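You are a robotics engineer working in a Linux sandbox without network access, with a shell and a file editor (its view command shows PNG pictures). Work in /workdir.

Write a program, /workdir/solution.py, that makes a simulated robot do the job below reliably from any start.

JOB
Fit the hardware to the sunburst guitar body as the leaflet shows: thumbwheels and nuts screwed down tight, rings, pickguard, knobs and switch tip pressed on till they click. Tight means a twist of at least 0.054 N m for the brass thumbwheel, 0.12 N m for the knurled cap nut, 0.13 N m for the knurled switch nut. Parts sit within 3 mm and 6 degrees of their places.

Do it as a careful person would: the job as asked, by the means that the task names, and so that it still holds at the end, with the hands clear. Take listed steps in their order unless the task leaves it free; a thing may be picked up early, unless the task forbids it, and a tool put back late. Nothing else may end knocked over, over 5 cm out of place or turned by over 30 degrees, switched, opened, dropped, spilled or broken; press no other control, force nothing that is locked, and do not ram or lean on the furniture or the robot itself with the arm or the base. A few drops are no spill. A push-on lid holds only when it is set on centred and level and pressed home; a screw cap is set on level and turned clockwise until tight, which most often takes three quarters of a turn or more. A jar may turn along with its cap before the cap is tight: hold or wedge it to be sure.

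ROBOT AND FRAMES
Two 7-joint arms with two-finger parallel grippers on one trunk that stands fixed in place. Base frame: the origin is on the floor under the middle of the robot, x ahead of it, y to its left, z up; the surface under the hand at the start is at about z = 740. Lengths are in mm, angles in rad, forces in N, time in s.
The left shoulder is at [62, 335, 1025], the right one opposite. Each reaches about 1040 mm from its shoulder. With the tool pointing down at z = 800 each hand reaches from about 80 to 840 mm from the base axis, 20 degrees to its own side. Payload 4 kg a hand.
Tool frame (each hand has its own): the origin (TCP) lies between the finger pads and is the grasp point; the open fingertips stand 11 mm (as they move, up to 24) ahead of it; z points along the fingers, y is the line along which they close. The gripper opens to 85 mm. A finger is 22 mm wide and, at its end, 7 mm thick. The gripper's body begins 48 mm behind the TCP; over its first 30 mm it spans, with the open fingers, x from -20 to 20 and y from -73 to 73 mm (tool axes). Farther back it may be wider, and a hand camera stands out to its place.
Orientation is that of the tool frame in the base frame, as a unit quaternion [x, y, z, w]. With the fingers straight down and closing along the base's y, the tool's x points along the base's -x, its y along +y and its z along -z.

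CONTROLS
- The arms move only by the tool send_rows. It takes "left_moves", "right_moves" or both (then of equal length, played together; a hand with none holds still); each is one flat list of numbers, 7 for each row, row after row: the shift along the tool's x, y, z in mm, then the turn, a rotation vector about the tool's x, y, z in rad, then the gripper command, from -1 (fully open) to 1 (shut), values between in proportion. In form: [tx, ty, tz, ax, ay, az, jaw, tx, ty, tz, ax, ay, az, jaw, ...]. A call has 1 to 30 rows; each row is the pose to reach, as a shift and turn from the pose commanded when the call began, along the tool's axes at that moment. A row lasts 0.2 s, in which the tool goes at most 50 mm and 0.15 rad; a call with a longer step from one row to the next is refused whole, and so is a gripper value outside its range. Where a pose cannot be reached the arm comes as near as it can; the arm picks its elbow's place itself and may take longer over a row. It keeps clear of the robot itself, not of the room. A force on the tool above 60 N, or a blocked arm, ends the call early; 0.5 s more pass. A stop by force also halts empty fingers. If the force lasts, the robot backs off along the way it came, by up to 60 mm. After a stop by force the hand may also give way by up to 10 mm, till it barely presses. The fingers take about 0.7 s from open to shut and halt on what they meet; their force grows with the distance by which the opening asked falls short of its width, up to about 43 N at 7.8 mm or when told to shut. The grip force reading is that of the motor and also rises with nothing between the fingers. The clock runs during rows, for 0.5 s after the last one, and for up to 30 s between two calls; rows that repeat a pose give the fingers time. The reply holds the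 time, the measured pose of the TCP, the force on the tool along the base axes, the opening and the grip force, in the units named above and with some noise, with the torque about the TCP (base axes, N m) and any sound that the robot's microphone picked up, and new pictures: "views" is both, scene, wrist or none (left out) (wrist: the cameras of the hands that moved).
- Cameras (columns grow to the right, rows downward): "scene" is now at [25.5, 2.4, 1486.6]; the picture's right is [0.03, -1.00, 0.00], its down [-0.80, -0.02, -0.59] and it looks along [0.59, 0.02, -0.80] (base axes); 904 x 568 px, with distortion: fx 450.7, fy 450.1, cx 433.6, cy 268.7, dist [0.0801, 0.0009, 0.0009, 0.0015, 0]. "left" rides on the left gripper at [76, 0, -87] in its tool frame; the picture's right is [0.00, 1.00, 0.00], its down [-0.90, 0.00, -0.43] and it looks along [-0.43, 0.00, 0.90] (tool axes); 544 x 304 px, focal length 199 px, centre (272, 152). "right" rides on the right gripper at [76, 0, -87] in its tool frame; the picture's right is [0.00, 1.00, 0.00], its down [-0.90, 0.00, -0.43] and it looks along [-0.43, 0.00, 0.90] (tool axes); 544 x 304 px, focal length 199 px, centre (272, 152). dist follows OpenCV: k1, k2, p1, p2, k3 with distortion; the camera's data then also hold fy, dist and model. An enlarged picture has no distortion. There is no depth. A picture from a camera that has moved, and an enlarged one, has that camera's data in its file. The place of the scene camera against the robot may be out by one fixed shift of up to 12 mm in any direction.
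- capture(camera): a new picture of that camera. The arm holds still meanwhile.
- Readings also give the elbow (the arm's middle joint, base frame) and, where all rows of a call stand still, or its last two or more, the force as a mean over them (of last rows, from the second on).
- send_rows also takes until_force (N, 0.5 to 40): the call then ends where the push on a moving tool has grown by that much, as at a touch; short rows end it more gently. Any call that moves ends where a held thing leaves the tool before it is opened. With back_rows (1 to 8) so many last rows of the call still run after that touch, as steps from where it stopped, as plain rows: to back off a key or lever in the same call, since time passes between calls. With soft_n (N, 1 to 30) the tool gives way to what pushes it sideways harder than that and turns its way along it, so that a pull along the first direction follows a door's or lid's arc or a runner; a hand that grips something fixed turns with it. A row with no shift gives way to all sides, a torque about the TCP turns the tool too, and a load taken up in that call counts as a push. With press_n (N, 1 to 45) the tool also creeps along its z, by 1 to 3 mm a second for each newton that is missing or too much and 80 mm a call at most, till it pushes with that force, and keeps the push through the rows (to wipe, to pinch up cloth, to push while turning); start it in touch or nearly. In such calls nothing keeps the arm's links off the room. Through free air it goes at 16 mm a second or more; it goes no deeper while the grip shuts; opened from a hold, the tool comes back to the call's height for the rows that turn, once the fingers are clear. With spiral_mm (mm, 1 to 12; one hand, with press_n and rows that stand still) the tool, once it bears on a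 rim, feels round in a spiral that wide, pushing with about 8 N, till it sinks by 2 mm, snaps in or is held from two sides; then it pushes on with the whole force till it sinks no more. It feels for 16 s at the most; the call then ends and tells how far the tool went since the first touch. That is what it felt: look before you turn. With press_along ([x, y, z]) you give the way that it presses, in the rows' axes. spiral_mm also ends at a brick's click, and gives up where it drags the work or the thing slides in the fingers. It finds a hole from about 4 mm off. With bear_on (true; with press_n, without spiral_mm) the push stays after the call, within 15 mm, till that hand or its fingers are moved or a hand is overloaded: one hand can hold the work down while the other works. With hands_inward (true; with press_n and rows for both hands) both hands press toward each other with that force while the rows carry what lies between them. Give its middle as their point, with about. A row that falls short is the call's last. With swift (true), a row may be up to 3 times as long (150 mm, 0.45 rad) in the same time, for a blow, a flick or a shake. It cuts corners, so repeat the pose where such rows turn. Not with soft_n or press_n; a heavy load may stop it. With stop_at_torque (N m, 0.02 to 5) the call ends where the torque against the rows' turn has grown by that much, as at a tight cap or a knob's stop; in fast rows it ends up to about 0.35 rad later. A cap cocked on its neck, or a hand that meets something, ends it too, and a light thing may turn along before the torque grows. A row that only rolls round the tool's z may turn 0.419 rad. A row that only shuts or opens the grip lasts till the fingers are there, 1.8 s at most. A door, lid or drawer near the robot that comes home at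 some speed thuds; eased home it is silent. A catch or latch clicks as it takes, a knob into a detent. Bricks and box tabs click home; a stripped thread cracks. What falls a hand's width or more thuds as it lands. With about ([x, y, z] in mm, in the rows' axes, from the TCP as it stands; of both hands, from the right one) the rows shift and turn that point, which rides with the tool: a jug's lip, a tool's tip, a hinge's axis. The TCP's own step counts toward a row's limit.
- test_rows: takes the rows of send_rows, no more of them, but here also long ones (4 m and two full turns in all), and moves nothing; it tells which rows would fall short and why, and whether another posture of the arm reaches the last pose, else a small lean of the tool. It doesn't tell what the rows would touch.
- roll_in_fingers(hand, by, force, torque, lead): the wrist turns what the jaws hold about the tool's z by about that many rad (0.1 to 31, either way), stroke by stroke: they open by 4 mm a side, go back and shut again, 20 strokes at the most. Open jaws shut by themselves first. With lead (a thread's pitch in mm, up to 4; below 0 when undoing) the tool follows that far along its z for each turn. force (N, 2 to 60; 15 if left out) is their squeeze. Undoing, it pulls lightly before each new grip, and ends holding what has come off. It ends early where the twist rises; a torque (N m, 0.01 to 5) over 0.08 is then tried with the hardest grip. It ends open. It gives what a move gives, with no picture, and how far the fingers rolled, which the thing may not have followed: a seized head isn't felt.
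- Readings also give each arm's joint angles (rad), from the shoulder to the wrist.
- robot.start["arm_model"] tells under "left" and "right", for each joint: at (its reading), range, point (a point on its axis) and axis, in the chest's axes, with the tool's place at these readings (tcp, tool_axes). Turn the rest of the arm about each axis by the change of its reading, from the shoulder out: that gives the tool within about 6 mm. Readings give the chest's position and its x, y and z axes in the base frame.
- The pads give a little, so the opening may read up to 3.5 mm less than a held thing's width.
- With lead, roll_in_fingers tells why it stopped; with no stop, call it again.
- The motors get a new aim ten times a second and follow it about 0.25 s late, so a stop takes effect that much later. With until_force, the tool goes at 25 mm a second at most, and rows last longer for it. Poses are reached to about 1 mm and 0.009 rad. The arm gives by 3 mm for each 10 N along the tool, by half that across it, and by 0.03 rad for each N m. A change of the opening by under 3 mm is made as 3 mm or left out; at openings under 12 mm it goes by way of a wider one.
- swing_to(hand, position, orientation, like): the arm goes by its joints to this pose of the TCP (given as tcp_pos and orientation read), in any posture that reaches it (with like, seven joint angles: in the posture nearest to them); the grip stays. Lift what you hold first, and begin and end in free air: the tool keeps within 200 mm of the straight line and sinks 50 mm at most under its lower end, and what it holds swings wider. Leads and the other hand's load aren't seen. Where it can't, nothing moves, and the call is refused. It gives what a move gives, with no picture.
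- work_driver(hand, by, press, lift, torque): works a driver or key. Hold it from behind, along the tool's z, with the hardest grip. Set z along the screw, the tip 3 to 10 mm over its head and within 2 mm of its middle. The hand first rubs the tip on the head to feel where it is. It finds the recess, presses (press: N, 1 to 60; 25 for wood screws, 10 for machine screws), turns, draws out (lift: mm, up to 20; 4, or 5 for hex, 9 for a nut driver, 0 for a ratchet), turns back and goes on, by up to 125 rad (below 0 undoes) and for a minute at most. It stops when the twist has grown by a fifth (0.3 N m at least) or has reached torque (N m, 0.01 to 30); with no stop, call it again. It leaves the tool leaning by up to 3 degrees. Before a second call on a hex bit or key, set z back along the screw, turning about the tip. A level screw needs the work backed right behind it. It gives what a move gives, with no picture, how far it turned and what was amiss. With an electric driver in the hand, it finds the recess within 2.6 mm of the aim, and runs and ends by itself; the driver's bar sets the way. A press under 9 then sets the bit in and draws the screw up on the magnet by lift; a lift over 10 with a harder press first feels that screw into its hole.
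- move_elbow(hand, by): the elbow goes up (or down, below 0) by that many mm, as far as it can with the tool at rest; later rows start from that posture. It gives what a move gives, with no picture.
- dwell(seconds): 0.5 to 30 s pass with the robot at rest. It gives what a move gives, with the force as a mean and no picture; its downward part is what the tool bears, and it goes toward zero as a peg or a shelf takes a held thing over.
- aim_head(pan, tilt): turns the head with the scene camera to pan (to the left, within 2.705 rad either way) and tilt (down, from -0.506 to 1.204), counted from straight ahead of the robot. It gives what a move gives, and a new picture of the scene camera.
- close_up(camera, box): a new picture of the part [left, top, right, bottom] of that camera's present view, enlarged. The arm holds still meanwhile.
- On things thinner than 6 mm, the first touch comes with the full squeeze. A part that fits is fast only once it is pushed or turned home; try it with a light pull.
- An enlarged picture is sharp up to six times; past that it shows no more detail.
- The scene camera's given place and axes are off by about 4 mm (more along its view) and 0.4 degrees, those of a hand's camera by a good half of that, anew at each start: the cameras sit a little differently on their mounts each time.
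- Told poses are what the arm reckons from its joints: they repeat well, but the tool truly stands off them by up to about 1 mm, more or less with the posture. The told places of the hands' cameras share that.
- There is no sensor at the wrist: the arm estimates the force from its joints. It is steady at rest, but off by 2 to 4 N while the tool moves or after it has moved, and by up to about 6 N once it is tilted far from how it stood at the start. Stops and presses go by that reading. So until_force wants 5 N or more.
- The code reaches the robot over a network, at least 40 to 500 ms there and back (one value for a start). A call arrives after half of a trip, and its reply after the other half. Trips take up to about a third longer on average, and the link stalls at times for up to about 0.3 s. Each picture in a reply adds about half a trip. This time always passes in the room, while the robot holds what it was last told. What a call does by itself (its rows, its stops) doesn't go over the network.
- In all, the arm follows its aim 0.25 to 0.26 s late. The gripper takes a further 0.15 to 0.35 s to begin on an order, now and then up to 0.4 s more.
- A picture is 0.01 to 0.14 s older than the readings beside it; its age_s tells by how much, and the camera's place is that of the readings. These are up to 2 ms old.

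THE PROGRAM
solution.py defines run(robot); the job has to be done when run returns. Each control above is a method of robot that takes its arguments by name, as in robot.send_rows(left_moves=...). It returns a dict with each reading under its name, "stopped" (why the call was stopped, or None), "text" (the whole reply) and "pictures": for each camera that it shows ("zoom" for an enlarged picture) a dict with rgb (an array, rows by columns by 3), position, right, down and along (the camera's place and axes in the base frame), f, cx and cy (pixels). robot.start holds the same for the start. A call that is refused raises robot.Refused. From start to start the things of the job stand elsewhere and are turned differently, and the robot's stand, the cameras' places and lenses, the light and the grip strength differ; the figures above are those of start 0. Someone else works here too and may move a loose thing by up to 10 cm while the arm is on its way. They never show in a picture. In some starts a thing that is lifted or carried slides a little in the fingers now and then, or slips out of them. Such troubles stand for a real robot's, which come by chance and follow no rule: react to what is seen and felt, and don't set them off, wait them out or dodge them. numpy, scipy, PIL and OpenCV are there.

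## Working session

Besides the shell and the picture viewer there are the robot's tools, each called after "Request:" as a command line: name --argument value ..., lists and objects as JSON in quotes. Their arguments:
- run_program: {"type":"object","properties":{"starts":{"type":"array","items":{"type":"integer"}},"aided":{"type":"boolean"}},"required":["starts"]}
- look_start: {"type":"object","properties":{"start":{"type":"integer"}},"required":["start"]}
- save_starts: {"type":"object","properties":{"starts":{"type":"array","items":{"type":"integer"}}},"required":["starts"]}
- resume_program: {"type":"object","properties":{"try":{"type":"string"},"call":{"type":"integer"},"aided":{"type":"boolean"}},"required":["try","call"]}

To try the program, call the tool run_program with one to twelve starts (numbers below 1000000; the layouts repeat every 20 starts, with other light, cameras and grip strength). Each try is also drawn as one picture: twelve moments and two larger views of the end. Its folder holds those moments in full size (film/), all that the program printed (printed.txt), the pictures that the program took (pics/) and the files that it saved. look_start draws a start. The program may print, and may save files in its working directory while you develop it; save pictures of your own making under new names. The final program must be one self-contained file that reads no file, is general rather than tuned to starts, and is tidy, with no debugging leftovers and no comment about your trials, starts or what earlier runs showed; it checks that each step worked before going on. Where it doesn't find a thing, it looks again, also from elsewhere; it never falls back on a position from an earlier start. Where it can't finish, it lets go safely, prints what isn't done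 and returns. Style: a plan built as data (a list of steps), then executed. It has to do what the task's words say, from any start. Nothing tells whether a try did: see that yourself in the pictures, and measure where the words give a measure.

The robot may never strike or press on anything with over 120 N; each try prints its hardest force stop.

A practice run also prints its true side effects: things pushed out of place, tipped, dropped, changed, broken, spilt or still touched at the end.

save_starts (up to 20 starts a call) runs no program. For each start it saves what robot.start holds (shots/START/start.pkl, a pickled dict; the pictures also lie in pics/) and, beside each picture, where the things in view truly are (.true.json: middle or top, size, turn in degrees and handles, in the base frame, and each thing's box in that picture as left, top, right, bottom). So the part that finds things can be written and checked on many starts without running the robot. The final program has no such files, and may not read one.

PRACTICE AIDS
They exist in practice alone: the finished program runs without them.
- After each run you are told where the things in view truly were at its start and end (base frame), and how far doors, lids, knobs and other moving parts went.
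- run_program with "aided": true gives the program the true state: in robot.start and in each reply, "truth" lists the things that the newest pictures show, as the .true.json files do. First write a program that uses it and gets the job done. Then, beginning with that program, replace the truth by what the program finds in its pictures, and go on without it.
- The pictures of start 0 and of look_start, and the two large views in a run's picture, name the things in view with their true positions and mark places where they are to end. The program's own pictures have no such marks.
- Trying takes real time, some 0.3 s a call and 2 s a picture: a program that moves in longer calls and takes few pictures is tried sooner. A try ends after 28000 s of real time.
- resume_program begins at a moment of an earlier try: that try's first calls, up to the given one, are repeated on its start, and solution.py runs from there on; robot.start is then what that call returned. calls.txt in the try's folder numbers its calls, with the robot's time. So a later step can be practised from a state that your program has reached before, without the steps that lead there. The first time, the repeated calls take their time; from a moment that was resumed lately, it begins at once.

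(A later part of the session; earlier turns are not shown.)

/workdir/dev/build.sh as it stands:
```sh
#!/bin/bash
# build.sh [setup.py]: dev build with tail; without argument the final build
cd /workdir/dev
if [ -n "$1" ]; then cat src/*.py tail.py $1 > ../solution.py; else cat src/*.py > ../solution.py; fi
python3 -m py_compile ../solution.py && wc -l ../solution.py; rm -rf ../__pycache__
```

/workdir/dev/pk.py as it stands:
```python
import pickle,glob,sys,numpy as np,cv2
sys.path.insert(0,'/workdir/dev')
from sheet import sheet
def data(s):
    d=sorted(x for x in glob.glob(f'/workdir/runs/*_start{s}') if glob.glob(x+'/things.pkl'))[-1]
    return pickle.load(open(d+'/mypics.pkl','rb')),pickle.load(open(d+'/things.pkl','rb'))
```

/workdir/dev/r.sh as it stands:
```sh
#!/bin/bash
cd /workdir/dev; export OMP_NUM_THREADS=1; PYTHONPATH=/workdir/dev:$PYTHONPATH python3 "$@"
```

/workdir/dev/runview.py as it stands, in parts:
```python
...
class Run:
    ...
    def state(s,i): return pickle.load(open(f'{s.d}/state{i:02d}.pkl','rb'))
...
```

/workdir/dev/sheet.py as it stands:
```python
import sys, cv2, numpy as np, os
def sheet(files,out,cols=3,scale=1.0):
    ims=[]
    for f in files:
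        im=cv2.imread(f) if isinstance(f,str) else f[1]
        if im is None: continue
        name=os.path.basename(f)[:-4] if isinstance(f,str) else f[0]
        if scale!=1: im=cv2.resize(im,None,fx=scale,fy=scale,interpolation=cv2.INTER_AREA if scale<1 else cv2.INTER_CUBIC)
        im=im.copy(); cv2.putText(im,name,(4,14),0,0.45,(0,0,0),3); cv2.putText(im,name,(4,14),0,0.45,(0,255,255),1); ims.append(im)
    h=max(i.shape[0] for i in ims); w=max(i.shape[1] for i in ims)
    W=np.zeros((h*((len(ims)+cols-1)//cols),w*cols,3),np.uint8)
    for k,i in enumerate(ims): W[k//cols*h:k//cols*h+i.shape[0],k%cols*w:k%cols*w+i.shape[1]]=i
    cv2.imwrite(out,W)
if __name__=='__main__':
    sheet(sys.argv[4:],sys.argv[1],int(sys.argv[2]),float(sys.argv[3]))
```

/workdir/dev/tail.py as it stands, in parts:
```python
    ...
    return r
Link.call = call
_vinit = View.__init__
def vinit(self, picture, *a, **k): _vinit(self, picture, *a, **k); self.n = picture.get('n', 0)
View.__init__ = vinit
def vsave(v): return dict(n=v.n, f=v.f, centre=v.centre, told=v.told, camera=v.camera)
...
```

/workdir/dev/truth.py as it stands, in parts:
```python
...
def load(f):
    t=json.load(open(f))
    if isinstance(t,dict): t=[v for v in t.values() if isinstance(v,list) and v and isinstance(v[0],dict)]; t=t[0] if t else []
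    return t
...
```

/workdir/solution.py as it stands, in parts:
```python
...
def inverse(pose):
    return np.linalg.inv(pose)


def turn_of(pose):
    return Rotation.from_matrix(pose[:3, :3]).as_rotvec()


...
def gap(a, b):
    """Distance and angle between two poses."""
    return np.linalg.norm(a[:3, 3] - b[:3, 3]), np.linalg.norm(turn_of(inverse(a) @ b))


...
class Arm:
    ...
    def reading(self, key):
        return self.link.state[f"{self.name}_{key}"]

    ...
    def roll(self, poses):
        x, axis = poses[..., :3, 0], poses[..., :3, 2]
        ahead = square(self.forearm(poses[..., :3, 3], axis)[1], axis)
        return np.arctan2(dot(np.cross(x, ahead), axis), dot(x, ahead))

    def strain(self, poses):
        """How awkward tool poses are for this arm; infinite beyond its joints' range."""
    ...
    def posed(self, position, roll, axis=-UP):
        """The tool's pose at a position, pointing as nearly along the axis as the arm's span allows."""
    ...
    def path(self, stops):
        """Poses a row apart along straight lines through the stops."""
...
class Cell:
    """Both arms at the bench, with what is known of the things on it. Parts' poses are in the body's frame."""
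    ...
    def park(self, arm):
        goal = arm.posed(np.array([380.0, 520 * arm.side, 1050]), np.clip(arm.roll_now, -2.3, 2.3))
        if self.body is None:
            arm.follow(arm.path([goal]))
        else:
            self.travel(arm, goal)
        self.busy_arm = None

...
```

```bash
cd /workdir; ls; ls runs 2>/dev/null | tail -30; cat dev/runview.py dev/load.py dev/exp_head.py; ls runs/016_start9 2>/dev/null | head -30
```

```text
dev
pics
runs
shots
solution.py
start0
002_start0
003_start0
004_start0
005_start0
006_start0
007_start0
008_start0
009_start0
010_start0
011_start0
012_start0
013_start1
013_start16
013_start3
013_start4
014_start0
014_start12
014_start3
014_start9
015_start12
016_start0
016_start10
016_start14
016_start16
016_start17
016_start4
016_start7
016_start9
017_start4
from load import *
import json
KIND={k.name:k for k in PLAINEST_FIRST}
class Run:
    def __init__(s,name):
        s.d=sorted(glob.glob(f'/workdir/runs/*{name}'))[-1]; s.fits,s.truth=pickle.load(open(s.d+'/fits.pkl','rb'))
    def rgb(s,n):
        N=[int(l.split()[0]) for l in open(s.d+'/calls.txt') if 'close_up' in l]; F=sorted(glob.glob(s.d+'/pics/*_zoom.png'),key=lambda f:int(f.split('/')[-1].split('_')[0])); N=N[len(N)-len(F):]
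        f=F[N.index(n)]; return cv2.imread(f)[:,:,::-1].copy()
    def view(s,v):
        V=View.__new__(View); V.__dict__.update(v); V.rgb=s.rgb(v['n']); V.smooth=cv2.GaussianBlur(20*np.sqrt(V.rgb.astype(np.float32)+8),(0,0),0.8); return V
    def un(s,x):
        if isinstance(x,dict) and 'told' in x: return s.view(x)
        if isinstance(x,str): return KIND.get(x,x)
        if isinstance(x,list): return [s.un(y) for y in x]
        return x
    def get(s,name,n=None,who=None):
        return [(f[1],s.un(f[2]),f[3],s.un(f[4])) for f in s.fits if f[0]==name and (n is None or f[1]==n) and (who is None or f[5]==who)]
    def state(s,i): return pickle.load(open(f'{s.d}/state{i:02d}.pkl','rb'))
def crop(view,ims,pts,m=60,size=420):
    c=view.project(pts); lo=c.min(0)-m; hi=c.max(0)+m; mid=(lo+hi)/2; h=max(hi-lo)/2
    out=[]
    for im in ims:
        k=im.shape[1]/view.rgb.shape[1]; z=size/(2*h*k); M=np.float32([[z,0,size/2-z*k*mid[0]],[0,z,size/2-z*k*mid[1]]]); out.append(cv2.warpAffine(im,M,(size,size),flags=cv2.INTER_AREA))
    return out
import glob,sys,os
sys.path.insert(0,'/workdir/dev')
from pk import *
def _src(pats):
    for f in sorted(glob.glob('/workdir/dev/src/*.py')):
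        exec(compile(open(f).read(),f,'exec'),globals())
_src(None)
np.set_printoptions(precision=2,suppress=True,linewidth=200)
def mk(p,mount=np.eye(4)): return View(p,p.get('tool'),mount)
def over(view,edges,pose,scale=1.5,col=(0,255,0),im=None):
    if im is None: im=cv2.resize(view.rgb[:,:,::-1],None,fx=scale,fy=scale,interpolation=cv2.INTER_CUBIC)
    seen=inverse(view.camera)@pose; u,_=drawn(in_sight(edges,seen),seen,view)
    for p in u:
        if np.abs(p).max()<3000: cv2.circle(im,tuple(int(q) for q in np.round(((p+0.5)*scale-0.5)*16)),12,col,-1,cv2.LINE_AA,4)
    return im
def ortho(view,pose,z,xr,yr,res):
    X,Y=np.meshgrid(np.arange(xr[1],xr[0],-res),np.arange(yr[1],yr[0],-res),indexing='ij')
    return view.sample(view.rgb,view.project(carry(pose,np.dstack([X,Y,0*X+z]))))[:,:,::-1].copy()
def grid(im,xr,yr,res,step):
    for x in range(int(np.ceil(xr[0]/step))*step,int(xr[1]),step): r=int(round((xr[1]-x)/res)); cv2.line(im,(0,r),(im.shape[1],r),(0,0,255),1); cv2.putText(im,str(x),(2,r-2),0,.4,(0,255,255))
    for y in range(int(np.ceil(yr[0]/step))*step,int(yr[1]),step): c=int(round((yr[1]-y)/res)); cv2.line(im,(c,0),(c,im.shape[0]),(0,0,255),1); cv2.putText(im,str(y),(c+2,12),0,.4,(0,255,255))
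    return im
_data=data
def data(s):
    P,T=_data(s)
    for h in('left','right'):
        L=[p for p in P.values() if p['cam']==h]
        D=[p['position']-carry(p['tool'],CAMERA_AT) for p in L]; m=np.mean(D,0)
        for p,d in zip(L,D): p['tool']=moved(p['tool'],d-m)
    return P,T
import numpy as np, re
from scipy.spatial.transform import Rotation
np.set_printoptions(precision=1,suppress=True)
def run(robot):
    S=dict(robot.start); H='right'
    def P(): return np.array(S[H+'_tcp_pos'])
    def R(): return Rotation.from_quat(S[H+'_orientation']).as_matrix()
    def send(rows,jaw=1,tag=None,**k):
        r=robot.send_rows(**{H+'_moves':[float(v) for x in rows for v in (*(list(x)+[0]*6)[:6],jaw)]},**k); S.update(r)
        if tag: print(tag,P(),np.array(S[H+'_ft_force']),S[H+'_gripper_width'],[l[:75].replace('the right tool went since the first touch','went').replace('(right hand)','') for l in r['text'].split('\n') if l.startswith(('heard','stopped')) or 'touch' in l])
        return r
    def to(p,pace,jaw=1,tag=None,**k):
        d=R().T@(np.array(p)-P()); n=min(27,int(np.linalg.norm(d)/pace)+1)
        return send([d*min(1,(i+1)/n) for i in range(n+2)],jaw,tag,**k)
calls.txt
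film
film.png
fits.pkl
log.txt
pics
printed.txt
solution.py
state00.pkl
state01.pkl
state02.pkl
state03.pkl
state04.pkl
state05.pkl
state06.pkl
state07.pkl
state08.pkl
state09.pkl
```

View /workdir/start0/pics/000_scene.png

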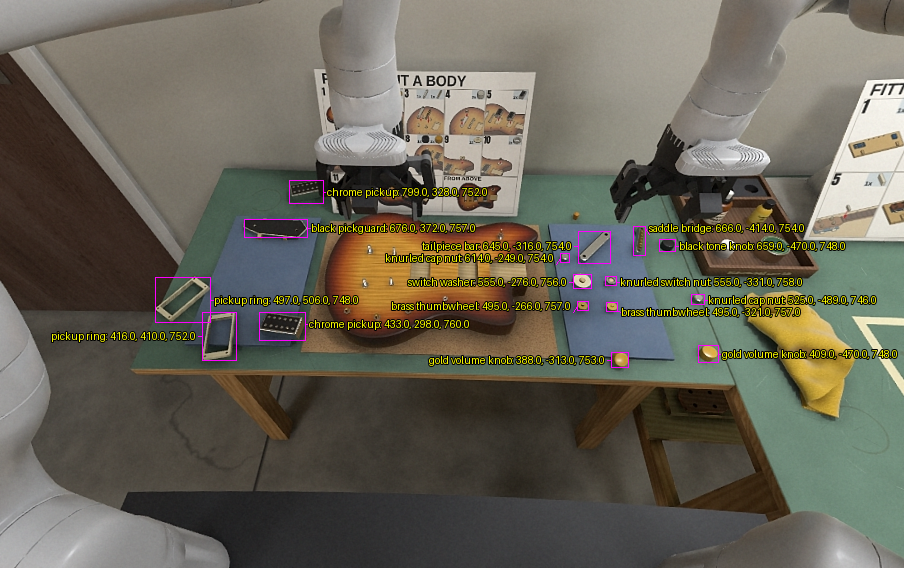

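```bash
cd /workdir/runs; for s in 9 4; do echo == $s; tail -n 25 016_start$s/log.txt | cut -c1-220; done; sed -n 280,292p 016_start9/calls.txt | cut -c1-200; cat 017_start4/printed.txt | head -40
```

```text
== 9
[673 1508s]     l until30 [502.6 -97.4 814.7] F [-5.5, 4.0, 25.6] w 39.90 el 1254 
[674 1509s]     l  [502.2 -96.7 828.8] F [-1.0, -1.5, 1.9] w 42.00 el 1260 ['stop 5 : the held thing left the tool; the commanded pose is']
[674 1509s] !! TROUBLE stopped in row 5 (left hand): the held thing left the tool; the commanded pose is now the measured one
[681 1518s]    inspect shift [-0.92  0.15 -0.82] turn [ 0.2 -0.3  0.6] sup 0.74
[687 1533s]     l until30 [501.4 -97.8 814.7] F [-9.5, 6.8, 26.6] w 39.90 el 1255 
[688 1534s]     l  [501.6 -96.9 829.8] F [-0.4, -1.2, 2.0] w 41.30 el 1260 ['stop 5 : the held thing left the tool; the commanded pose is']
[688 1534s] !! TROUBLE stopped in row 5 (left hand): the held thing left the tool; the commanded pose is now the measured one
[695 1543s]    inspect shift [-0.81 -0.14 -1.1 ] turn [ 0.3 -0.2  0.5] sup 0.78
[701 1558s]     l until30 [502.8 -98.  814.7] F [-5.9, 4.2, 27.2] w 40.20 el 1254 
[702 1559s]     l  [502.2 -96.2 830.1] F [-0.5, 0.1, 1.4] w 41.60 el 1261 ['stop 5 : the held thing left the tool; the commanded pose is']
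[702 1559s] !! TROUBLE stopped in row 5 (left hand): the held thing left the tool; the commanded pose is now the measured one
[709 1568s]    inspect shift [-0.73 -0.17 -0.48] turn [-0.  -0.2  0.6] sup 0.75
[715 1583s]     l until30 [502.4 -98.  814.5] F [-8.4, 3.8, 25.5] w 40.90 el 1256 
[716 1584s]     l  [502.5 -96.4 831.4] F [-0.9, -0.3, 0.8] w 42.00 el 1262 ['stop 5 : the held thing left the tool; the commanded pose is']
[716 1584s] !! TROUBLE stopped in row 5 (left hand): the held thing left the tool; the commanded pose is now the measured one
[723 1592s]    inspect shift [-0.57  0.   -0.04] turn [-0.2 -0.1  0.5] sup 0.75
[729 1607s]     l until30 [502.8 -97.3 814.8] F [-6.1, 4.1, 26.7] w 40.20 el 1255 
[730 1608s]     l  [502.2 -96.1 830.6] F [-2.2, -1.0, 2.1] w 39.50 el 1264 ['stop 5 : the held thing left the tool; the commanded pose is']
[730 1608s] !! TROUBLE stopped in row 5 (left hand): the held thing left the tool; the commanded pose is now the measured one
[737 1617s]    inspect shift [-0.54 -0.1  -0.59] turn [-0.  -0.1  0.6] sup 0.72
[743 1631s]     l until30 [502.1 -97.3 814.9] F [-9.2, 6.5, 28.0] w 39.90 el 1257 
[744 1633s]     l  [502.1 -96.1 830.6] F [-1.6, -0.9, 2.0] w 42.00 el 1266 ['stop 5 : the held thing left the tool; the commanded pose is']
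[744 1633s] !! TROUBLE stopped in row 5 (left hand): the held thing left the tool; the commanded pose is now the measured one
[746 1636s] !! TROUBLE the pickup ring could not be fitted
[749 1642s] END left 8 real 2598
== 4
[5 8s]    find_body shift [ 7.79  2.55 -2.21] turn [ 0.1 -0.   2.9] sup 0.75
[5 8s]    spot_parts pickg[125 368] picku[-96 448] picku[ 28 410] picku[ -7 509] picku[233 323] tailp[ 247 -275] bridg[ 113 -268] washe[   6 -275] gold [ -39 -467] gold [ 131 -385] black[-154 -419] thumb[ -53 -264] thumb
[11 35s]    calibrate mount [-1.66  1.01  4.32] [ 2.  4. -4.] body [ 553.6  -100.06  740.  ] 0.8 sup 0.76 7s
[17 52s]     r  [530.6 -43.6 860.1] F [-1.3, 0.0, -0.9] w 85.20 el 1170 ['right hand out of reach, approached as far as the arm can: r']
[17 52s] !! TROUBLE the right arm fell short
[20 58s] END left 17 real 102
280 723.5 s send_rows
281 723.6 s close_up
282 727.8 s send_rows
283 727.9 s close_up
284 729.7 s send_rows
285 729.9 s close_up
286 736.2 s send_rows
287 741.8 s send_rows
288 743.2 s send_rows
289 744.1 s send_rows
290 745.9 s send_rows
291 749.6 s send_rows
292 749.8 s close_up
['left_orientation: [0.398, 0.917, 0.001, -0.002]', 'left_joint angles: [0.456, 0.316, 1.321, 1.696, -0.309, 1.374, -1.408]', 'left_elbow: [187.0, 279.1, 1422.9]', 'right_orientation: [0.987, 0.163, 0.0, -0.004]', 'right_joint angles: [3.058, -1.232, 1.648, 1.419, 1.222, 1.543, -0.991]', 'right_elbow: [454.1, -351.0, 1170.1]', 'right hand out of reach, approached as far as the arm can: row 4 (row 4: joint 1 at its end (1 is at the shoulder); short by 3.0 mm and 0.035 rad)', "right joints allow a turn about the tool's z of: [2.094, -4.014]"]
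left [0.456, 0.316, 1.321, 1.696, -0.309, 1.374, -1.408] [187.0, 279.1, 1422.9] [379.1, 519.6, 1050.0] [0.398, 0.917, 0.001, -0.002]
right [3.058, -1.232, 1.648, 1.419, 1.222, 1.543, -0.991] [454.1, -351.0, 1170.1] [530.5, -43.7, 859.9] [0.987, 0.163, 0.0, -0.004]
[3.058, -1.218, 1.669, 1.419, 1.206, 1.527, -0.981] [452.1, -349.8, 1176.1] [530.8, -44.0, 860.4] 1.2000000000000028 []
```

```bash
cd /workdir; cat > dev/t_start.py <<'E'
import pickle,numpy as np,glob
np.set_printoptions(precision=2,suppress=True,linewidth=200)
for s in sorted(int(d.split('/')[-1]) for d in glob.glob('/workdir/shots/*')):
    S=pickle.load(open(f'/workdir/shots/{s}/start.pkl','rb'))
    print(s,np.array(S['left_joint angles']),np.round(S['left_elbow']),'|',np.array(S['right_joint angles']),np.round(S['right_elbow']))
print(S['arm_model'])
print({k:v for k,v in S.items() if 'chest' in k})
E
dev/r.sh t_start.py
```

```text
0 [ 0.3   0.39 -0.38  1.37  0.14  1.41  2.46] [ 214.  289. 1414.] | [-0.57  0.56 -1.    1.53  0.48  1.31  2.66] [ 240. -456. 1384.]
1 [ 0.41  0.65 -0.3   0.91  0.18  1.61  2.5 ] [ 294.  236. 1362.] | [ 2.11 -0.68  1.35  1.6   0.66  1.68  2.41] [ 201. -547. 1357.]
2 [ 0.14  0.57 -0.51  1.22  0.27  1.41  2.51] [ 284.  304. 1380.] | [-0.76  0.64 -1.49  1.57  0.64  1.52  2.4 ] [ 232. -508. 1365.]
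3 [ 0.03  0.42 -0.73  1.44  0.28  1.38  2.37] [ 228.  332. 1411.] | [-0.83  0.67 -1.56  1.62  0.67  1.52  2.38] [ 225. -528. 1358.]
4 [ 0.47  0.66 -0.19  0.84  0.12  1.65  2.52] [ 291.  218. 1358.] | [ 2.13 -0.67  1.43  1.69  0.67  1.56  2.4 ] [ 206. -543. 1357.]
5 [ 0.6   0.72 -0.02  0.73  0.01  1.69  2.53] [ 292.  178. 1341.] | [ 0.26  0.23  0.89  1.55 -0.18  1.45 -2.51] [ 158. -312. 1434.]
6 [ 0.88  0.34  0.14  1.44 -0.04  1.36  2.4 ] [ 154.  225. 1421.] | [ 0.24  0.34  0.9   1.48 -0.27  1.45 -2.48] [ 203. -303. 1420.]
7 [ 0.1   0.31 -0.51  1.41  0.15  1.46  2.53] [ 185.  323. 1427.] | [-0.39  0.58 -1.07  1.47  0.51  1.4   2.44] [ 265. -423. 1380.]
8 [ 0.36  0.63 -0.35  0.84  0.21  1.71  2.52] [ 291.  249. 1367.] | [-0.87  0.64 -1.57  1.6   0.64  1.55  2.42] [ 211. -526. 1365.]
9 [ 0.38  0.42 -0.35  1.21  0.14  1.54  2.44] [ 220.  273. 1410.] | [ 0.55  0.53  1.07  1.52 -0.47  1.37 -2.58] [ 250. -224. 1385.]
10 [-0.16  0.35 -0.85  1.46  0.26  1.46  2.45] [ 195.  360. 1422.] | [ 0.52  0.48  0.9   1.53 -0.38  1.32 -2.72] [ 236. -237. 1396.]
11 [ 0.23  0.42 -0.5   1.41  0.2   1.35  2.41] [ 227.  298. 1410.] | [ 2.07 -0.64  1.33  1.57  0.63  1.71  2.45] [ 187. -543. 1365.]
12 [ 0.81  0.33  0.03  1.29 -0.01  1.53  2.36] [ 157.  237. 1424.] | [ 0.3   0.37  0.94  1.44 -0.29  1.49 -2.5 ] [ 211. -292. 1416.]
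13 [ 0.66  0.29 -0.12  1.47  0.04  1.38  2.36] [ 159.  260. 1428.] | [ 0.91  0.33  1.51  1.58 -0.33  1.54 -2.53] [ 157. -224. 1420.]
14 [ 0.23  0.43 -0.5   1.4   0.2   1.36  2.4 ] [ 228.  297. 1409.] | [-0.56  0.58 -1.24  1.5   0.55  1.46  2.44] [ 245. -457. 1381.]
15 [ 0.59  0.48 -0.07  1.39  0.03  1.27  2.48] [ 225.  226. 1398.] | [ 2.01 -0.65  1.34  1.65  0.63  1.64  2.46] [ 175. -550. 1365.]
16 [ 0.24  0.4  -0.45  1.42  0.17  1.36  2.45] [ 217.  298. 1414.] | [ 0.36  0.48  0.93  1.54 -0.39  1.32 -2.52] [ 248. -269. 1396.]
17 [ 0.75  0.31 -0.    1.53  0.    1.3   2.39] [ 158.  247. 1426.] | [ 0.37  0.53  1.02  1.38 -0.45  1.48 -2.52] [ 265. -260. 1386.]
18 [ 0.21  0.42 -0.52  1.41  0.21  1.37  2.41] [ 226.  301. 1410.] | [-0.66  0.61 -1.39  1.51  0.6   1.52  2.42] [ 239. -483. 1374.]
19 [-0.08  0.53 -0.71  1.33  0.34  1.4   2.52] [ 267.  354. 1390.] | [-0.86  0.62 -1.55  1.57  0.62  1.56  2.44] [ 209. -520. 1370.]
{'left': {'at': [-0.08081, 0.52883, -0.71017, 1.33553, 0.34069, 1.39888, 2.52287], 'range': [[-3.05433, 3.05433], [-2.19911, 2.19911], [-3.05433, 3.05433], [0.03491, 2.53073], [-3.05433, 3.05433], [-2.04204, 2.04204], [-3.05433, 3.05433]], 'point': [[60.0, 330.0, -128.4], [59.6, 335.4, 0.0], [164.8, 350.3, 181.7], [267.4, 353.7, 365.4], [431.6, 229.6, 331.9], [516.6, 169.0, 313.8], [516.5, 168.8, 146.4]], 'axis': [[0.0, 0.0, -1.0], [-0.0807, 0.9967, 0.0], [0.5028, 0.0407, 0.8634], [0.4999, 0.8012, -0.3289], [0.803, -0.5711, -0.1707], [0.5796, 0.8149, 0.0003], [0.0005, 0.0, -1.0]], 'slides': [False, False, False, False, False, False, False], 'tcp': [516.6, 168.8, 4.3], 'tool_axes': [[-1.0, -0.0005, -0.0005], [-0.0005, 1.0, 0.0], [0.0005, 0.0, -1.0]]}, 'right': {'at': [-0.85835, 0.62361, -1.55509, 1.57481, 0.62413, 1.55788, 2.43892], 'range': [[-3.05433, 3.05433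], [-2.19911, 2.19911], [-3.05433, 3.05433], [0.03491, 2.53073], [-3.05433, 3.05433], [-2.04204, 2.04204], [-3.05433, 3.05433]], 'point': [[60.0, -330.0, -128.4], [55.9, -333.5, 0.0], [131.4, -430.6, 170.8], [208.4, -519.6, 345.3], [364.2, -381.1, 346.4], [445.0, -312.5, 345.1], [445.0, -312.4, 177.7]], 'axis': [[0.0, 0.0, 1.0], [0.7567, 0.6537, 0.0], [-0.3817, 0.4419, -0.8118], [-0.5187, 0.6246, 0.5838], [-0.7635, -0.6457, 0.0124], [-0.6457, 0.7636, -0.0007], [-0.0009, 0.0002, 1.0]], 'slides': [False, False, False, False, False, False, False], 'tcp': [445.2, -312.4, 35.6], 'tool_axes': [[-1.0, 0.0007, -0.0009], [0.0006, 1.0, -0.0001], [0.0009, -0.0002, -1.0]]}}
{'chest position': [0.1, -0.0, 1024.8], 'chest axes': [[1.0, 0.0004, 0.0], [-0.0004, 1.0, 0.0], [0.0, 0.0, 1.0]]}
```

```bash
cd /workdir/runs; grep -n -B12 -A8 'fell short' 016_start9/log.txt | cut -c1-250 | head -90; grep -h "STEP" 016_start9/log.txt
```

```text
80-[262 662s]     stroke [460.4 101.5 826.8] [([461.0, 101.0, 807.0], -131.0)]
81-[264 671s]     stroke [460.4 101.2 827.2] [([461.0, 101.0, 806.0], -11.0)]
82-[266 681s]     stroke [459.9 101.3 827.5] [([461.0, 101.0, 805.0], 96.0)]
83-[268 690s]     stroke [459.7 101.5 827.2] [([461.0, 101.0, 805.0], -97.0)]
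84-[270 700s]     stroke [460.4 101.2 827.7] [([461.0, 100.0, 805.0], -98.0)]
85-[272 709s]     stroke [460.2 101.2 827.5] [([461.0, 100.0, 805.0], -98.0)]
86-[274 714s]     r stop_0.22 [459.6 101.8 827.2] F [-0.9, 0.5, -0.3] w 15.00 el 1233 ['stop 8 : the torque grew by the amount asked; the commanded ']
87-[281 724s]    inspect shift [-1.64 -0.67 -0.72] turn [ 0.2  0.5 -0. ] sup 0.64
88-[281 724s] STEP cap nut (41, 151) real 1255
89-[285 730s]    locate cap nut [ 344.7 -372.6  744.5] t37 off [-1.  1.  3.] sup 0.66 2s
90-[285 730s]    plan direct left cost 0.79 tips [0.  4.  2.4] pitch 0 pick tilt 37 2s
91-[288 743s]     l  [ 335.8 -298.8  833.7] F [-0.3, 0.2, 2.1] w 85.00 el 1229 ['left hand out of reach, approached as far as the arm can: ro']
92:[288 743s] !! TROUBLE the left arm fell short
93-[294 752s]    inspect shift [-0.84  1.83 -0.66] turn [-0.1 -0.  -0. ] sup 0.22
94-[299 760s]    locate cap nut [ 344.6 -372.5  745. ] t37 off [-0.  0.  0.] sup 0.67 3s
95-[299 760s]    plan direct left cost 0.76 tips [0.  4.  2.4] pitch 0 pick tilt 37 1s
96-[302 773s]     l  [ 335.  -303.3  832. ] F [-0.8, -0.7, 1.9] w 85.00 el 1240 ['left hand out of reach, approached as far as the arm can: ro']
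97:[302 773s] !! TROUBLE the left arm fell short
98-[308 781s]    inspect shift [-0.71  1.12 -1.06] turn [-0.1  0.  -0. ] sup 0.18
99-[313 790s]    locate cap nut [ 344.5 -372.5  743.8] t37 off [-0.  0. -1.] sup 0.65 3s
100-[313 790s]    plan direct left cost 0.83 tips [0.  4.  3.1] pitch 0 pick tilt 37 2s
101-[316 804s]     l  [ 335.4 -301.9  831.8] F [-0.5, -0.4, 1.3] w 85.00 el 1241 ['left hand out of reach, approached as far as the arm can: ro']
102:[316 804s] !! TROUBLE the left arm fell short
103-[322 812s]    inspect shift [-1.77  0.66 -1.9 ] turn [0.1 0.  0. ] sup 0.20
104-[327 821s]    locate cap nut [ 344.9 -372.2  744.9] t38 off [0. 0. 1.] sup 0.68 3s
105-[327 821s]    plan direct left cost 0.82 tips [0.  3.8 2.7] pitch 6 pick tilt 32 1s
106-[331 835s]    pick shift [-0.31 -0.41  0.19] turn [-0.  0. -0.] sup 0.58
107-[333 838s]     l  [ 333.8 -368.5  812.9] F [-1.0, -0.2, 3.3] w 24.50 el 1158 ['left hand out of reach, approached as far as the arm can: ro']
108-[334 839s]     l until8 [ 333.7 -368.7  813.4] F [-0.9, -0.2, 3.4] w 24.50 el 1159 ['left hand out of reach, approached as far as the arm can: ro']
109-[335 840s] !! TROUBLE the fingers did not close on the cap nut
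110-[342 852s]    inspect shift [-0.72  1.31 -1.23] turn [-0.1 -0.1  0. ] sup 0.20
[18 51s] STEP thumbwheel (-37, 101) real 90
[85 234s] STEP thumbwheel (37, 101) real 370
[152 420s] STEP tailpiece (0, 151) real 680
[185 492s] STEP bridge (0, 101) real 802
[214 541s] STEP cap nut (-41, 151) real 877
[281 724s] STEP cap nut (41, 151) real 1255
[412 1046s] STEP pickup (0, 46.9) real 1796
[441 1095s] STEP pickup (0, -46.9) real 1868
[470 1143s] STEP pickup ring (0, 46.9) real 1942
[539 1265s] STEP pickup ring (0, -46.9) real 2124
```

```bash
cd /workdir/dev; cat t_scene.py pk.py truth.py; sed -n 1,40p t_parts.py; for s in 7 16 17; do echo == $s; grep -B3 -m3 TROUBLE ../runs/016_start$s/log.txt | cut -c1-200; done
```

```text
from load import *
from truth import things
import time
from t_parts import KN
KN=dict(KN); KN['amber switch tip']=TIP
ORDER=[k for k in(GUARD,RING,PICKUP,TAIL,BRIDGE,WASHER,GOLD,BLACK,WHEEL,NUT,CAP,TIP) for _ in range(k.count)]
def undist(p):
    K=np.array([[p['f'],0,p['cx']-.5],[0,p['fy'],p['cy']-.5],[0,0,1]]); K2=K.copy(); K2[1,1]=p['f']
    q=dict(p); q['rgb']=cv2.undistort(p['rgb'],K,np.array(p['dist']),None,K2); return q
def report(s,found,T,body):
    bad=[]; E=[]
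    for k,p in zip(ORDER,found):
        c=[t for t in T if KN.get(t['name']) is k]
        if not c: continue
        w=carry(body,p[:3,3]); d=min(np.linalg.norm(w[:2]-t['centre'][:2]) for t in c)
        if d>14:
            near=min(T,key=lambda t:np.linalg.norm(w[:2]-np.array(t.get('centre',[0,0]))[:2])); bad.append('%s@%s%s'%(k.name,np.round(p[:2,3]).astype(int),'='+near['name'][-10:] if np.linalg.norm(w[:2]-near['centre'][:2])<16 else ''))
        else: E.append(d)
    print(s,'max err %.0f'%max(E),bad)
def draw(views,stand,found):
    thing,col,large=colour_charts(views,stand); o=[v.sample(v.rgb,v.project(carry(stand,np.dstack([CHART,12+0*thing])))) for v in views]
    im=np.where((CHART[...,1]>0)[...,None],o[0],o[1])[:,:,::-1].copy(); im[large]//=2
    for k,p in zip(ORDER,found):
        c=((k.footprint(p)-CHART[0,0])/GRAIN)[:,::-1]; cv2.polylines(im,[c.astype(np.int32)],True,(0,0,255))
    im=im[::-1,::-1].copy()
    for k,p in zip(ORDER,found):
        if k.round: c=(CHART[-1,-1]-p[:2,3])/GRAIN; cv2.putText(im,k.name.split()[-1][:3] if k is not CAP else 'cap',(int(c[1])+8,int(c[0])),0,.35,(0,255,255))
    return im[40:440,50:900]
if __name__=='__main__':
  ims=[]
  for s in map(int,sys.argv[1].split(',')):
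    T=things(s); w=[t for t in T if t['name']=='switch washer'][0]; body=frame(np.array(w['centre'])-[2,-276,16])
    p=undist(pickle.load(open(f'/workdir/shots/{s}/start.pkl','rb'))['pictures']['scene']); v=View(p); t0=time.time()
    b=spot_body(v); e=b[:3,3]-body[:3,3]
    st,sup=search(BODY_EDGES,[v],[moved(b,r*UP)@spin(t) for r in(-12,0,12) for t in(-.03,0,.03)],lattice(30,1.5),1.5,[3,3,6,.007,.007,.01],keep=3)
    print('body',e,turn_of(b)[2].round(2),st[:3,3]-body[:3,3],round(sup,2),end=' ')
    if np.linalg.norm(st[:2,3]-b[:2,3])>22 or sup<.4: st=b
    found=spot_parts([v,v],[v,v],st,ORDER,[]); report(s,found,T,body); ims.append((str(s),draw([v,v],st,found)))
  print(time.time()-t0); sheet(ims,'/tmp/s.png',2,1)
import pickle,glob,sys,numpy as np,cv2
sys.path.insert(0,'/workdir/dev')
from sheet import sheet
def data(s):
    d=sorted(x for x in glob.glob(f'/workdir/runs/*_start{s}') if glob.glob(x+'/things.pkl'))[-1]
    return pickle.load(open(d+'/mypics.pkl','rb')),pickle.load(open(d+'/things.pkl','rb'))
import json,glob,numpy as np
def load(f):
    t=json.load(open(f))
    if isinstance(t,dict): t=[v for v in t.values() if isinstance(v,list) and v and isinstance(v[0],dict)]; t=t[0] if t else []
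    return t
def things(s):
    T={}
    for f in glob.glob(f'/workdir/shots/{s}/pics/*.true.json'):
        for x in load(f): T[(x['name'],tuple(x.get('centre',x.get('top',[0]))))]=x
    return list(T.values())
from load import *
import time
KN={'chrome pickup':PICKUP,'saddle bridge':BRIDGE,'tailpiece bar':TAIL,'switch washer':WASHER,'pickup ring':RING,'black pickguard':GUARD,'brass thumbwheel':WHEEL,'knurled cap nut':CAP,'gold volume knob':GOLD,'black tone knob':BLACK,'knurled switch nut':NUT}
def mounts(s):
    f=f'/tmp/mounts{s}.pkl'
    if not os.path.exists(f):
        P,T=data(s); M={}
        for h in('right','left'):
            m,b,sup=calibrate([mk(P[f'cal_{h}_{k}']) for k in range(3)],frame(T['off']+[556,-6,740])); M[h]=m
            print(s,h,m[:3,3],turn_of(m)*1000,b[:3,3],round(turn_of(b)[2]*1000,1),round(sup,2))
        pickle.dump(M,open(f,'wb'))
    return pickle.load(open(f,'rb'))
if __name__=='__main__':
  ims=[];out=[]
  for s in map(int,sys.argv[1].split(',')):
    P,T=data(s); M=mounts(s)
    for k in P:
        if 'thing' in P[k] and k.endswith('_0'):
            t=P[k]['thing']; kind=KN[t['name']]; h=P[k]['cam']
            if len(sys.argv)>2 and sys.argv[2] not in kind.name: continue
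            V=[mk(P[k[:-1]+i],M[h]) for i in '01']; t0=time.time()
            hd=np.radians(t['yaw']+(90 if kind is GUARD else 0)+5)
            pose,sup=locate(kind,V,np.array(t['centre'])+[5,-4,2],hd,(740,748,755.5) if kind in(WHEEL,WASHER,NUT,GUARD) else (740,748))
            print(s,kind.name[:9].ljust(9),'err',middle(kind,pose)-t['centre'],'tilt %.0f/%d low %.1f sup %.2f  %.1fs'%(np.degrees(tilt_of(pose)),t['tilt'],lowest(kind,pose),sup,time.time()-t0))
            ims.append((f'{s} {kind.name}',over(V[0],kind.edges,pose,1))); out.append((kind.name,V,pose))
  sheet(ims,'/tmp/s.png',4,0.75)
== 7
[155 500s]    inspect shift [-0.29 -0.26 -0.08] turn [-0.   0.1 -0. ] sup 0.60
[155 500s] STEP tailpiece (0, 151) real 794
[161 514s]    locate tailpiece [ 883.  -218.4  739.9] t0 off [ 0. -0. -0.] sup 0.77 2s
[161 514s] !! TROUBLE no way to take hold of the tailpiece
[168 535s]    inspect shift [-0.34  0.19  3.84] turn [-0.1  0.  -0.1] sup 0.17
[173 546s]    locate tailpiece [ 883.  -218.3  740. ] t0 off [-0.  0.  0.] sup 0.77 2s
[173 546s] !! TROUBLE no way to take hold of the tailpiece
[180 566s]    inspect shift [0.02 0.05 3.83] turn [-0.1  0.   0.1] sup 0.16
[185 578s]    locate tailpiece [ 882.8 -218.1  739.9] t0 off [-0.  0. -0.] sup 0.76 2s
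[185 578s] !! TROUBLE no way to take hold of the tailpiece
== 16
[414 989s]    locate pickup ring [575.8 404.5 739.9] t0 off [-1.  3. -0.] sup 0.87 1s
[414 989s]    plan direct left cost 1.07 tips [-0.   0.   5.4] pitch 0 pick tilt 6 3s
[416 996s]    pick shift [ 0.12  0.1  -0.15] turn [-0.1 -0.  -0. ] sup 0.90
[420 1004s] !! TROUBLE the fingers did not close on the pickup ring
--
[433 1031s]     l until30 [553.5 -52.1 807.9] F [-4.7, 1.5, 15.8] w 39.70 el 1263 
[437 1043s]     l until40 [553.7 -52.5 803.5] F [-5.6, 1.7, 18.9] w 55.00 el 1264 
[438 1044s]     l  [552.9 -49.1 816. ] F [-1.4, -0.1, 0.2] w 42.90 el 1268 ['stop 4 : the held thing left the tool; the commanded pose is']
[438 1044s] !! TROUBLE stopped in row 4 (left hand): the held thing left the tool; the commanded pose is now the measured one
--
[461 1085s]    inspect shift [-3.23  1.46 -1.89] turn [-0.3  0.1  0.8] sup 0.39
[467 1099s]     l until30 [551.4 -53.6 807.6] F [-4.6, 2.3, 15.4] w 40.60 el 1262 
[468 1100s]     l  [549.  -52.2 816.6] F [-1.5, 0.8, -2.0] w 42.90 el 1268 ['stop 3 : the held thing left the tool; the commanded pose is']
[468 1100s] !! TROUBLE stopped in row 3 (left hand): the held thing left the tool; the commanded pose is now the measured one
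== 17
[185 483s]    inspect shift [-0.29  0.13  0.99] turn [-0.2  0.1 -0.4] sup 0.70
[185 483s] STEP bridge (0, 101) real 780
[189 488s]    locate bridge [ 688.9 -371.4  740. ] t0 off [ 5.  1. -0.] sup 0.74 2s
[189 488s] !! TROUBLE no way to take hold of the bridge
[195 504s]    inspect shift [ 1.52  3.74 -0.59] turn [-0.1 -0.  -0.1] sup 0.18
[199 509s]    locate bridge [ 688.8 -371.4  739.8] t0 off [-0.  0. -0.] sup 0.72 2s
[199 509s] !! TROUBLE no way to take hold of the bridge
[205 524s]    inspect shift [ 1.25  3.55 -1.19] turn [-0.   0.  -0.6] sup 0.17
[209 529s]    locate bridge [ 688.9 -371.3  740.1] t0 off [0. 0. 0.] sup 0.74 2s
[209 529s] !! TROUBLE no way to take hold of the bridge
```

```bash
cd /workdir/dev; cat > s_reach.py <<'E'
def run(robot):
    cell = Cell(robot); out = []
    for arm in cell.arms:
        cell.park(arm); q = arm.reading('joint angles'); t = cell.link.state['t']
        p = arm.pose
        try:
            r = cell.link.robot.swing_to(hand=arm.name, position=p[:3, 3].tolist(), orientation=Rotation.from_matrix(p[:3, :3]).as_quat().tolist(), like=[-0.5, 0.3, 0, 1.7, 0, 1.3, -arm.side * arm.roll_now])
            cell.link.state.update(r); print(arm.name, q, '->', arm.reading('joint angles'), arm.reading('elbow'), round(r['t'] - t, 1), gap(p, arm.pose))
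        except robot.Refused as e: print(arm.name, q, 'refused', e)
    rng = np.random.default_rng(int(robot.start['left_tcp_pos'][0]))
    for arm in cell.arms:
        n = 0
        while n < 220:
            pos = np.array([rng.uniform(270, 950), rng.uniform(-680, 560) if arm.side < 0 else rng.uniform(-500, 580), rng.uniform(755, 860)])
            lean, az = rng.uniform(0, 1.1), rng.uniform(0, 2 * np.pi)
            axis = np.array([np.sin(lean) * np.cos(az), np.sin(lean) * np.sin(az), -np.cos(lean)])
            goal = arm.posed(pos, rng.uniform(-2.6, 2.6), axis)
            if not np.isfinite(arm.strain(goal)): continue
            poses = arm.path([goal]); poses = [poses[i] for i in np.unique(np.linspace(0, len(poses) - 1, 30).round().astype(int))]
            rows = [float(v) for s in inverse(arm.pose) @ np.array(poses) for v in (*s[:3, 3], *turn_of(s), -1)]
            try: text = robot.test_rows(**{arm.name + '_moves': rows})['text']
            except robot.Refused as e: text = 'REFUSED ' + str(e)
            out.append((arm.name, goal, len(poses), float(arm.roll(goal)), text)); n += 1
    pickle.dump(out, open('reach.pkl', 'wb'))
E
./build.sh s_reach.py; sed -i 's/^Link.call = call$/pass/; s/^View.__init__ = vinit$/pass/' ../solution.py
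```

```text
1461 ../solution.py
```

Request:
run_program --starts '[4,15,9]' --aided true

```text
start 4: the program ran to its end; ended at 137 s after 444 calls; force stops 0; side effects: none; picture: runs/018_start4/film.png
truly, at the start (base frame, mm): chrome pickup middle [785.0, 223.0, 752.0], turned 167.0 degrees; chrome pickup middle [545.0, 410.0, 752.0], turned 86.0 degrees; saddle bridge middle [669.0, -369.0, 755.0], turned 127.0 degrees; tailpiece bar middle [801.0, -374.0, 746.0], turned 132.0 degrees; switch washer middle [560.0, -375.0, 756.0], turned -90.0 degrees; pickup ring middle [581.0, 310.0, 752.0], turned -70.0 degrees; pickup ring middle [457.0, 349.0, 752.0], turned 8.0 degrees; black pickguard middle [676.0, 272.0, 757.0], turned -90.0 degrees; brass thumbwheel middle [500.0, -420.0, 757.0], turned -90.0 degrees; knurled cap nut middle [426.0, -565.0, 746.0], turned 131.0 degrees; brass thumbwheel middle [500.0, -365.0, 757.0], turned -90.0 degrees; knurled cap nut middle [480.0, -317.0, 748.0], turned 2.0 degrees; gold volume knob middle [515.0, -566.0, 748.0], turned 5.0 degrees; gold volume knob middle [684.0, -484.0, 756.0], turned -93.0 degrees; black tone knob middle [400.0, -519.0, 752.0], turned -2.0 degrees; knurled switch nut middle [560.0, -430.0, 758.0], turned -90.0 degrees
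truly, at the end (base frame, mm): chrome pickup middle [785.0, 223.0, 752.0], turned 167.0 degrees; chrome pickup middle [545.0, 410.0, 752.0], turned 86.0 degrees; saddle bridge middle [669.0, -369.0, 755.0], turned 127.0 degrees; tailpiece bar middle [801.0, -374.0, 746.0], turned 132.0 degrees; switch washer middle [560.0, -375.0, 756.0], turned -90.0 degrees; pickup ring middle [581.0, 310.0, 752.0], turned -70.0 degrees; pickup ring middle [457.0, 349.0, 752.0], turned 8.0 degrees; black pickguard middle [676.0, 272.0, 757.0], turned -90.0 degrees; brass thumbwheel middle [500.0, -420.0, 757.0], turned -90.0 degrees; knurled cap nut middle [426.0, -565.0, 746.0], turned 131.0 degrees; brass thumbwheel middle [500.0, -365.0, 757.0], turned -90.0 degrees; knurled cap nut middle [480.0, -317.0, 748.0], turned 2.0 degrees; gold volume knob middle [515.0, -566.0, 748.0], turned 5.0 degrees; gold volume knob middle [684.0, -484.0, 756.0], turned -93.0 degrees; black tone knob middle [400.0, -519.0, 752.0], turned -2.0 degrees; knurled switch nut middle [560.0, -430.0, 758.0], turned -90.0 degrees
left [-0.339, 0.155, 0.237, 1.679, -0.038, 1.306, 2.356] -> [-0.508, 0.157, 0.037, 1.674, -0.005, 1.306, 2.32] [114.9, 367.0, 1440.1] 1.7 (np.float64(0.3316624790355297), np.float64(3.250053091725409e-17))
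right [1.548, -0.497, 1.618, 1.693, 0.497, 1.44, 1.758] -> [-0.494, 0.161, 0.058, 1.667, -0.012, 1.316, 2.309] [117.0, -367.0, 1439.9] 6.2 (np.float64(0.8124038404635848), np.float64(0.002817253282933715))

start 15: the program ran to its end; ended at 83 s after 444 calls; force stops 0; side effects: none; picture: runs/018_start15/film.png
truly, at the start (base frame, mm): chrome pickup middle [631.0, 213.0, 760.0], turned 180.0 degrees; chrome pickup middle [601.0, 352.0, 756.0], turned -164.0 degrees; saddle bridge middle [832.0, -403.0, 747.0], turned -5.0 degrees; tailpiece bar middle [655.0, -605.0, 746.0], turned -131.0 degrees; switch washer middle [660.0, -425.0, 756.0], turned -90.0 degrees; pickup ring middle [694.0, 365.0, 744.0], turned -103.0 degrees; pickup ring middle [861.0, 166.0, 748.0], turned 37.0 degrees; black pickguard middle [776.0, 222.0, 757.0], turned -90.0 degrees; brass thumbwheel middle [600.0, -470.0, 757.0], turned -90.0 degrees; knurled cap nut middle [758.0, -531.0, 754.0], turned 18.0 degrees; brass thumbwheel middle [600.0, -415.0, 757.0], turned -90.0 degrees; knurled cap nut middle [492.0, -643.0, 746.0], turned -35.0 degrees; gold volume knob middle [564.0, -610.0, 748.0], turned -68.0 degrees; gold volume knob middle [550.0, -566.0, 753.0], turned -179.0 degrees; black tone knob middle [480.0, -407.0, 748.0], turned 79.0 degrees; knurled switch nut middle [660.0, -480.0, 758.0], turned -90.0 degrees
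truly, at the end (base frame, mm): chrome pickup middle [631.0, 213.0, 760.0], turned 180.0 degrees; chrome pickup middle [601.0, 352.0, 756.0], turned -164.0 degrees; saddle bridge middle [832.0, -403.0, 747.0], turned -5.0 degrees; tailpiece bar middle [655.0, -605.0, 746.0], turned -131.0 degrees; switch washer middle [660.0, -425.0, 756.0], turned -90.0 degrees; pickup ring middle [694.0, 365.0, 744.0], turned -103.0 degrees; pickup ring middle [861.0, 166.0, 748.0], turned 37.0 degrees; black pickguard middle [776.0, 222.0, 757.0], turned -90.0 degrees; brass thumbwheel middle [600.0, -470.0, 757.0], turned -90.0 degrees; knurled cap nut middle [758.0, -531.0, 754.0], turned 18.0 degrees; brass thumbwheel middle [600.0, -415.0, 757.0], turned -90.0 degrees; knurled cap nut middle [492.0, -643.0, 746.0], turned -35.0 degrees; gold volume knob middle [564.0, -610.0, 748.0], turned -68.0 degrees; gold volume knob middle [550.0, -566.0, 753.0], turned -179.0 degrees; black tone knob middle [480.0, -407.0, 748.0], turned 79.0 degrees; knurled switch nut middle [660.0, -480.0, 758.0], turned -90.0 degrees
left [-0.133, 0.162, 0.487, 1.682, -0.082, 1.314, 2.409] -> [-0.538, 0.162, 0.007, 1.669, -0.003, 1.311, 2.318] [115.0, 369.0, 1439.9] 2.0 (np.float64(0.3605551275464336), np.float64(0.0019999463354893887))
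right [1.553, -0.511, 1.607, 1.689, 0.511, 1.454, 1.742] -> [-0.478, 0.166, 0.073, 1.663, -0.01, 1.321, 2.306] [119.0, -367.1, 1440.0] 6.0 (np.float64(0.5385164807134251), np.float64(0.003221613944439675))

start 9: the program ran to its end; ended at 98 s after 444 calls; force stops 0; side effects: none; picture: runs/018_start9/film.png
truly, at the start (base frame, mm): chrome pickup middle [362.0, 421.0, 760.0], turned 144.0 degrees; chrome pickup middle [538.0, 382.0, 760.0], turned 0.0 degrees; saddle bridge middle [634.0, -365.0, 755.0], turned -9.0 degrees; tailpiece bar middle [757.0, -371.0, 746.0], turned -38.0 degrees; switch washer middle [510.0, -325.0, 756.0], turned -90.0 degrees; pickup ring middle [715.0, 251.0, 744.0], turned 33.0 degrees; pickup ring middle [466.0, 356.0, 752.0], turned -170.0 degrees; black pickguard middle [607.0, 339.0, 757.0], turned -92.0 degrees; brass thumbwheel middle [450.0, -370.0, 757.0], turned -90.0 degrees; knurled cap nut middle [341.0, -373.0, 749.0], turned -28.0 degrees; brass thumbwheel middle [450.0, -315.0, 757.0], turned -90.0 degrees; knurled cap nut middle [456.0, -503.0, 746.0], turned -161.0 degrees; gold volume knob middle [369.0, -518.0, 748.0], turned -130.0 degrees; gold volume knob middle [513.0, -434.0, 756.0], turned -75.0 degrees; black tone knob middle [506.0, -489.0, 748.0], turned 9.0 degrees; knurled switch nut middle [510.0, -380.0, 758.0], turned -90.0 degrees
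truly, at the end (base frame, mm): chrome pickup middle [362.0, 421.0, 760.0], turned 144.0 degrees; chrome pickup middle [538.0, 382.0, 760.0], turned 0.0 degrees; saddle bridge middle [634.0, -365.0, 755.0], turned -9.0 degrees; tailpiece bar middle [757.0, -371.0, 746.0], turned -38.0 degrees; switch washer middle [510.0, -325.0, 756.0], turned -90.0 degrees; pickup ring middle [715.0, 251.0, 744.0], turned 33.0 degrees; pickup ring middle [466.0, 356.0, 752.0], turned -170.0 degrees; black pickguard middle [607.0, 339.0, 757.0], turned -92.0 degrees; brass thumbwheel middle [450.0, -370.0, 757.0], turned -90.0 degrees; knurled cap nut middle [341.0, -373.0, 749.0], turned -28.0 degrees; brass thumbwheel middle [450.0, -315.0, 757.0], turned -90.0 degrees; knurled cap nut middle [456.0, -503.0, 746.0], turned -161.0 degrees; gold volume knob middle [369.0, -518.0, 748.0], turned -130.0 degrees; gold volume knob middle [513.0, -434.0, 756.0], turned -75.0 degrees; black tone knob middle [506.0, -489.0, 748.0], turned 9.0 degrees; knurled switch nut middle [510.0, -380.0, 758.0], turned -90.0 degrees
left [-0.403, 0.159, 0.164, 1.672, -0.028, 1.312, 2.344] -> [-0.476, 0.161, 0.075, 1.67, -0.014, 1.312, 2.327] [118.0, 366.0, 1440.0] 1.3 (np.float64(0.22360679774997896), np.float64(0.0028287576372385973))
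right [0.344, 0.239, 1.11, 1.696, -0.22, 1.339, -2.026] -> [-0.578, 0.161, -0.051, 1.67, 0.016, 1.309, -2.309] [112.9, -371.0, 1439.9] 3.8 (np.float64(0.5916079783100385), np.float64(0.0044724303996973))
```

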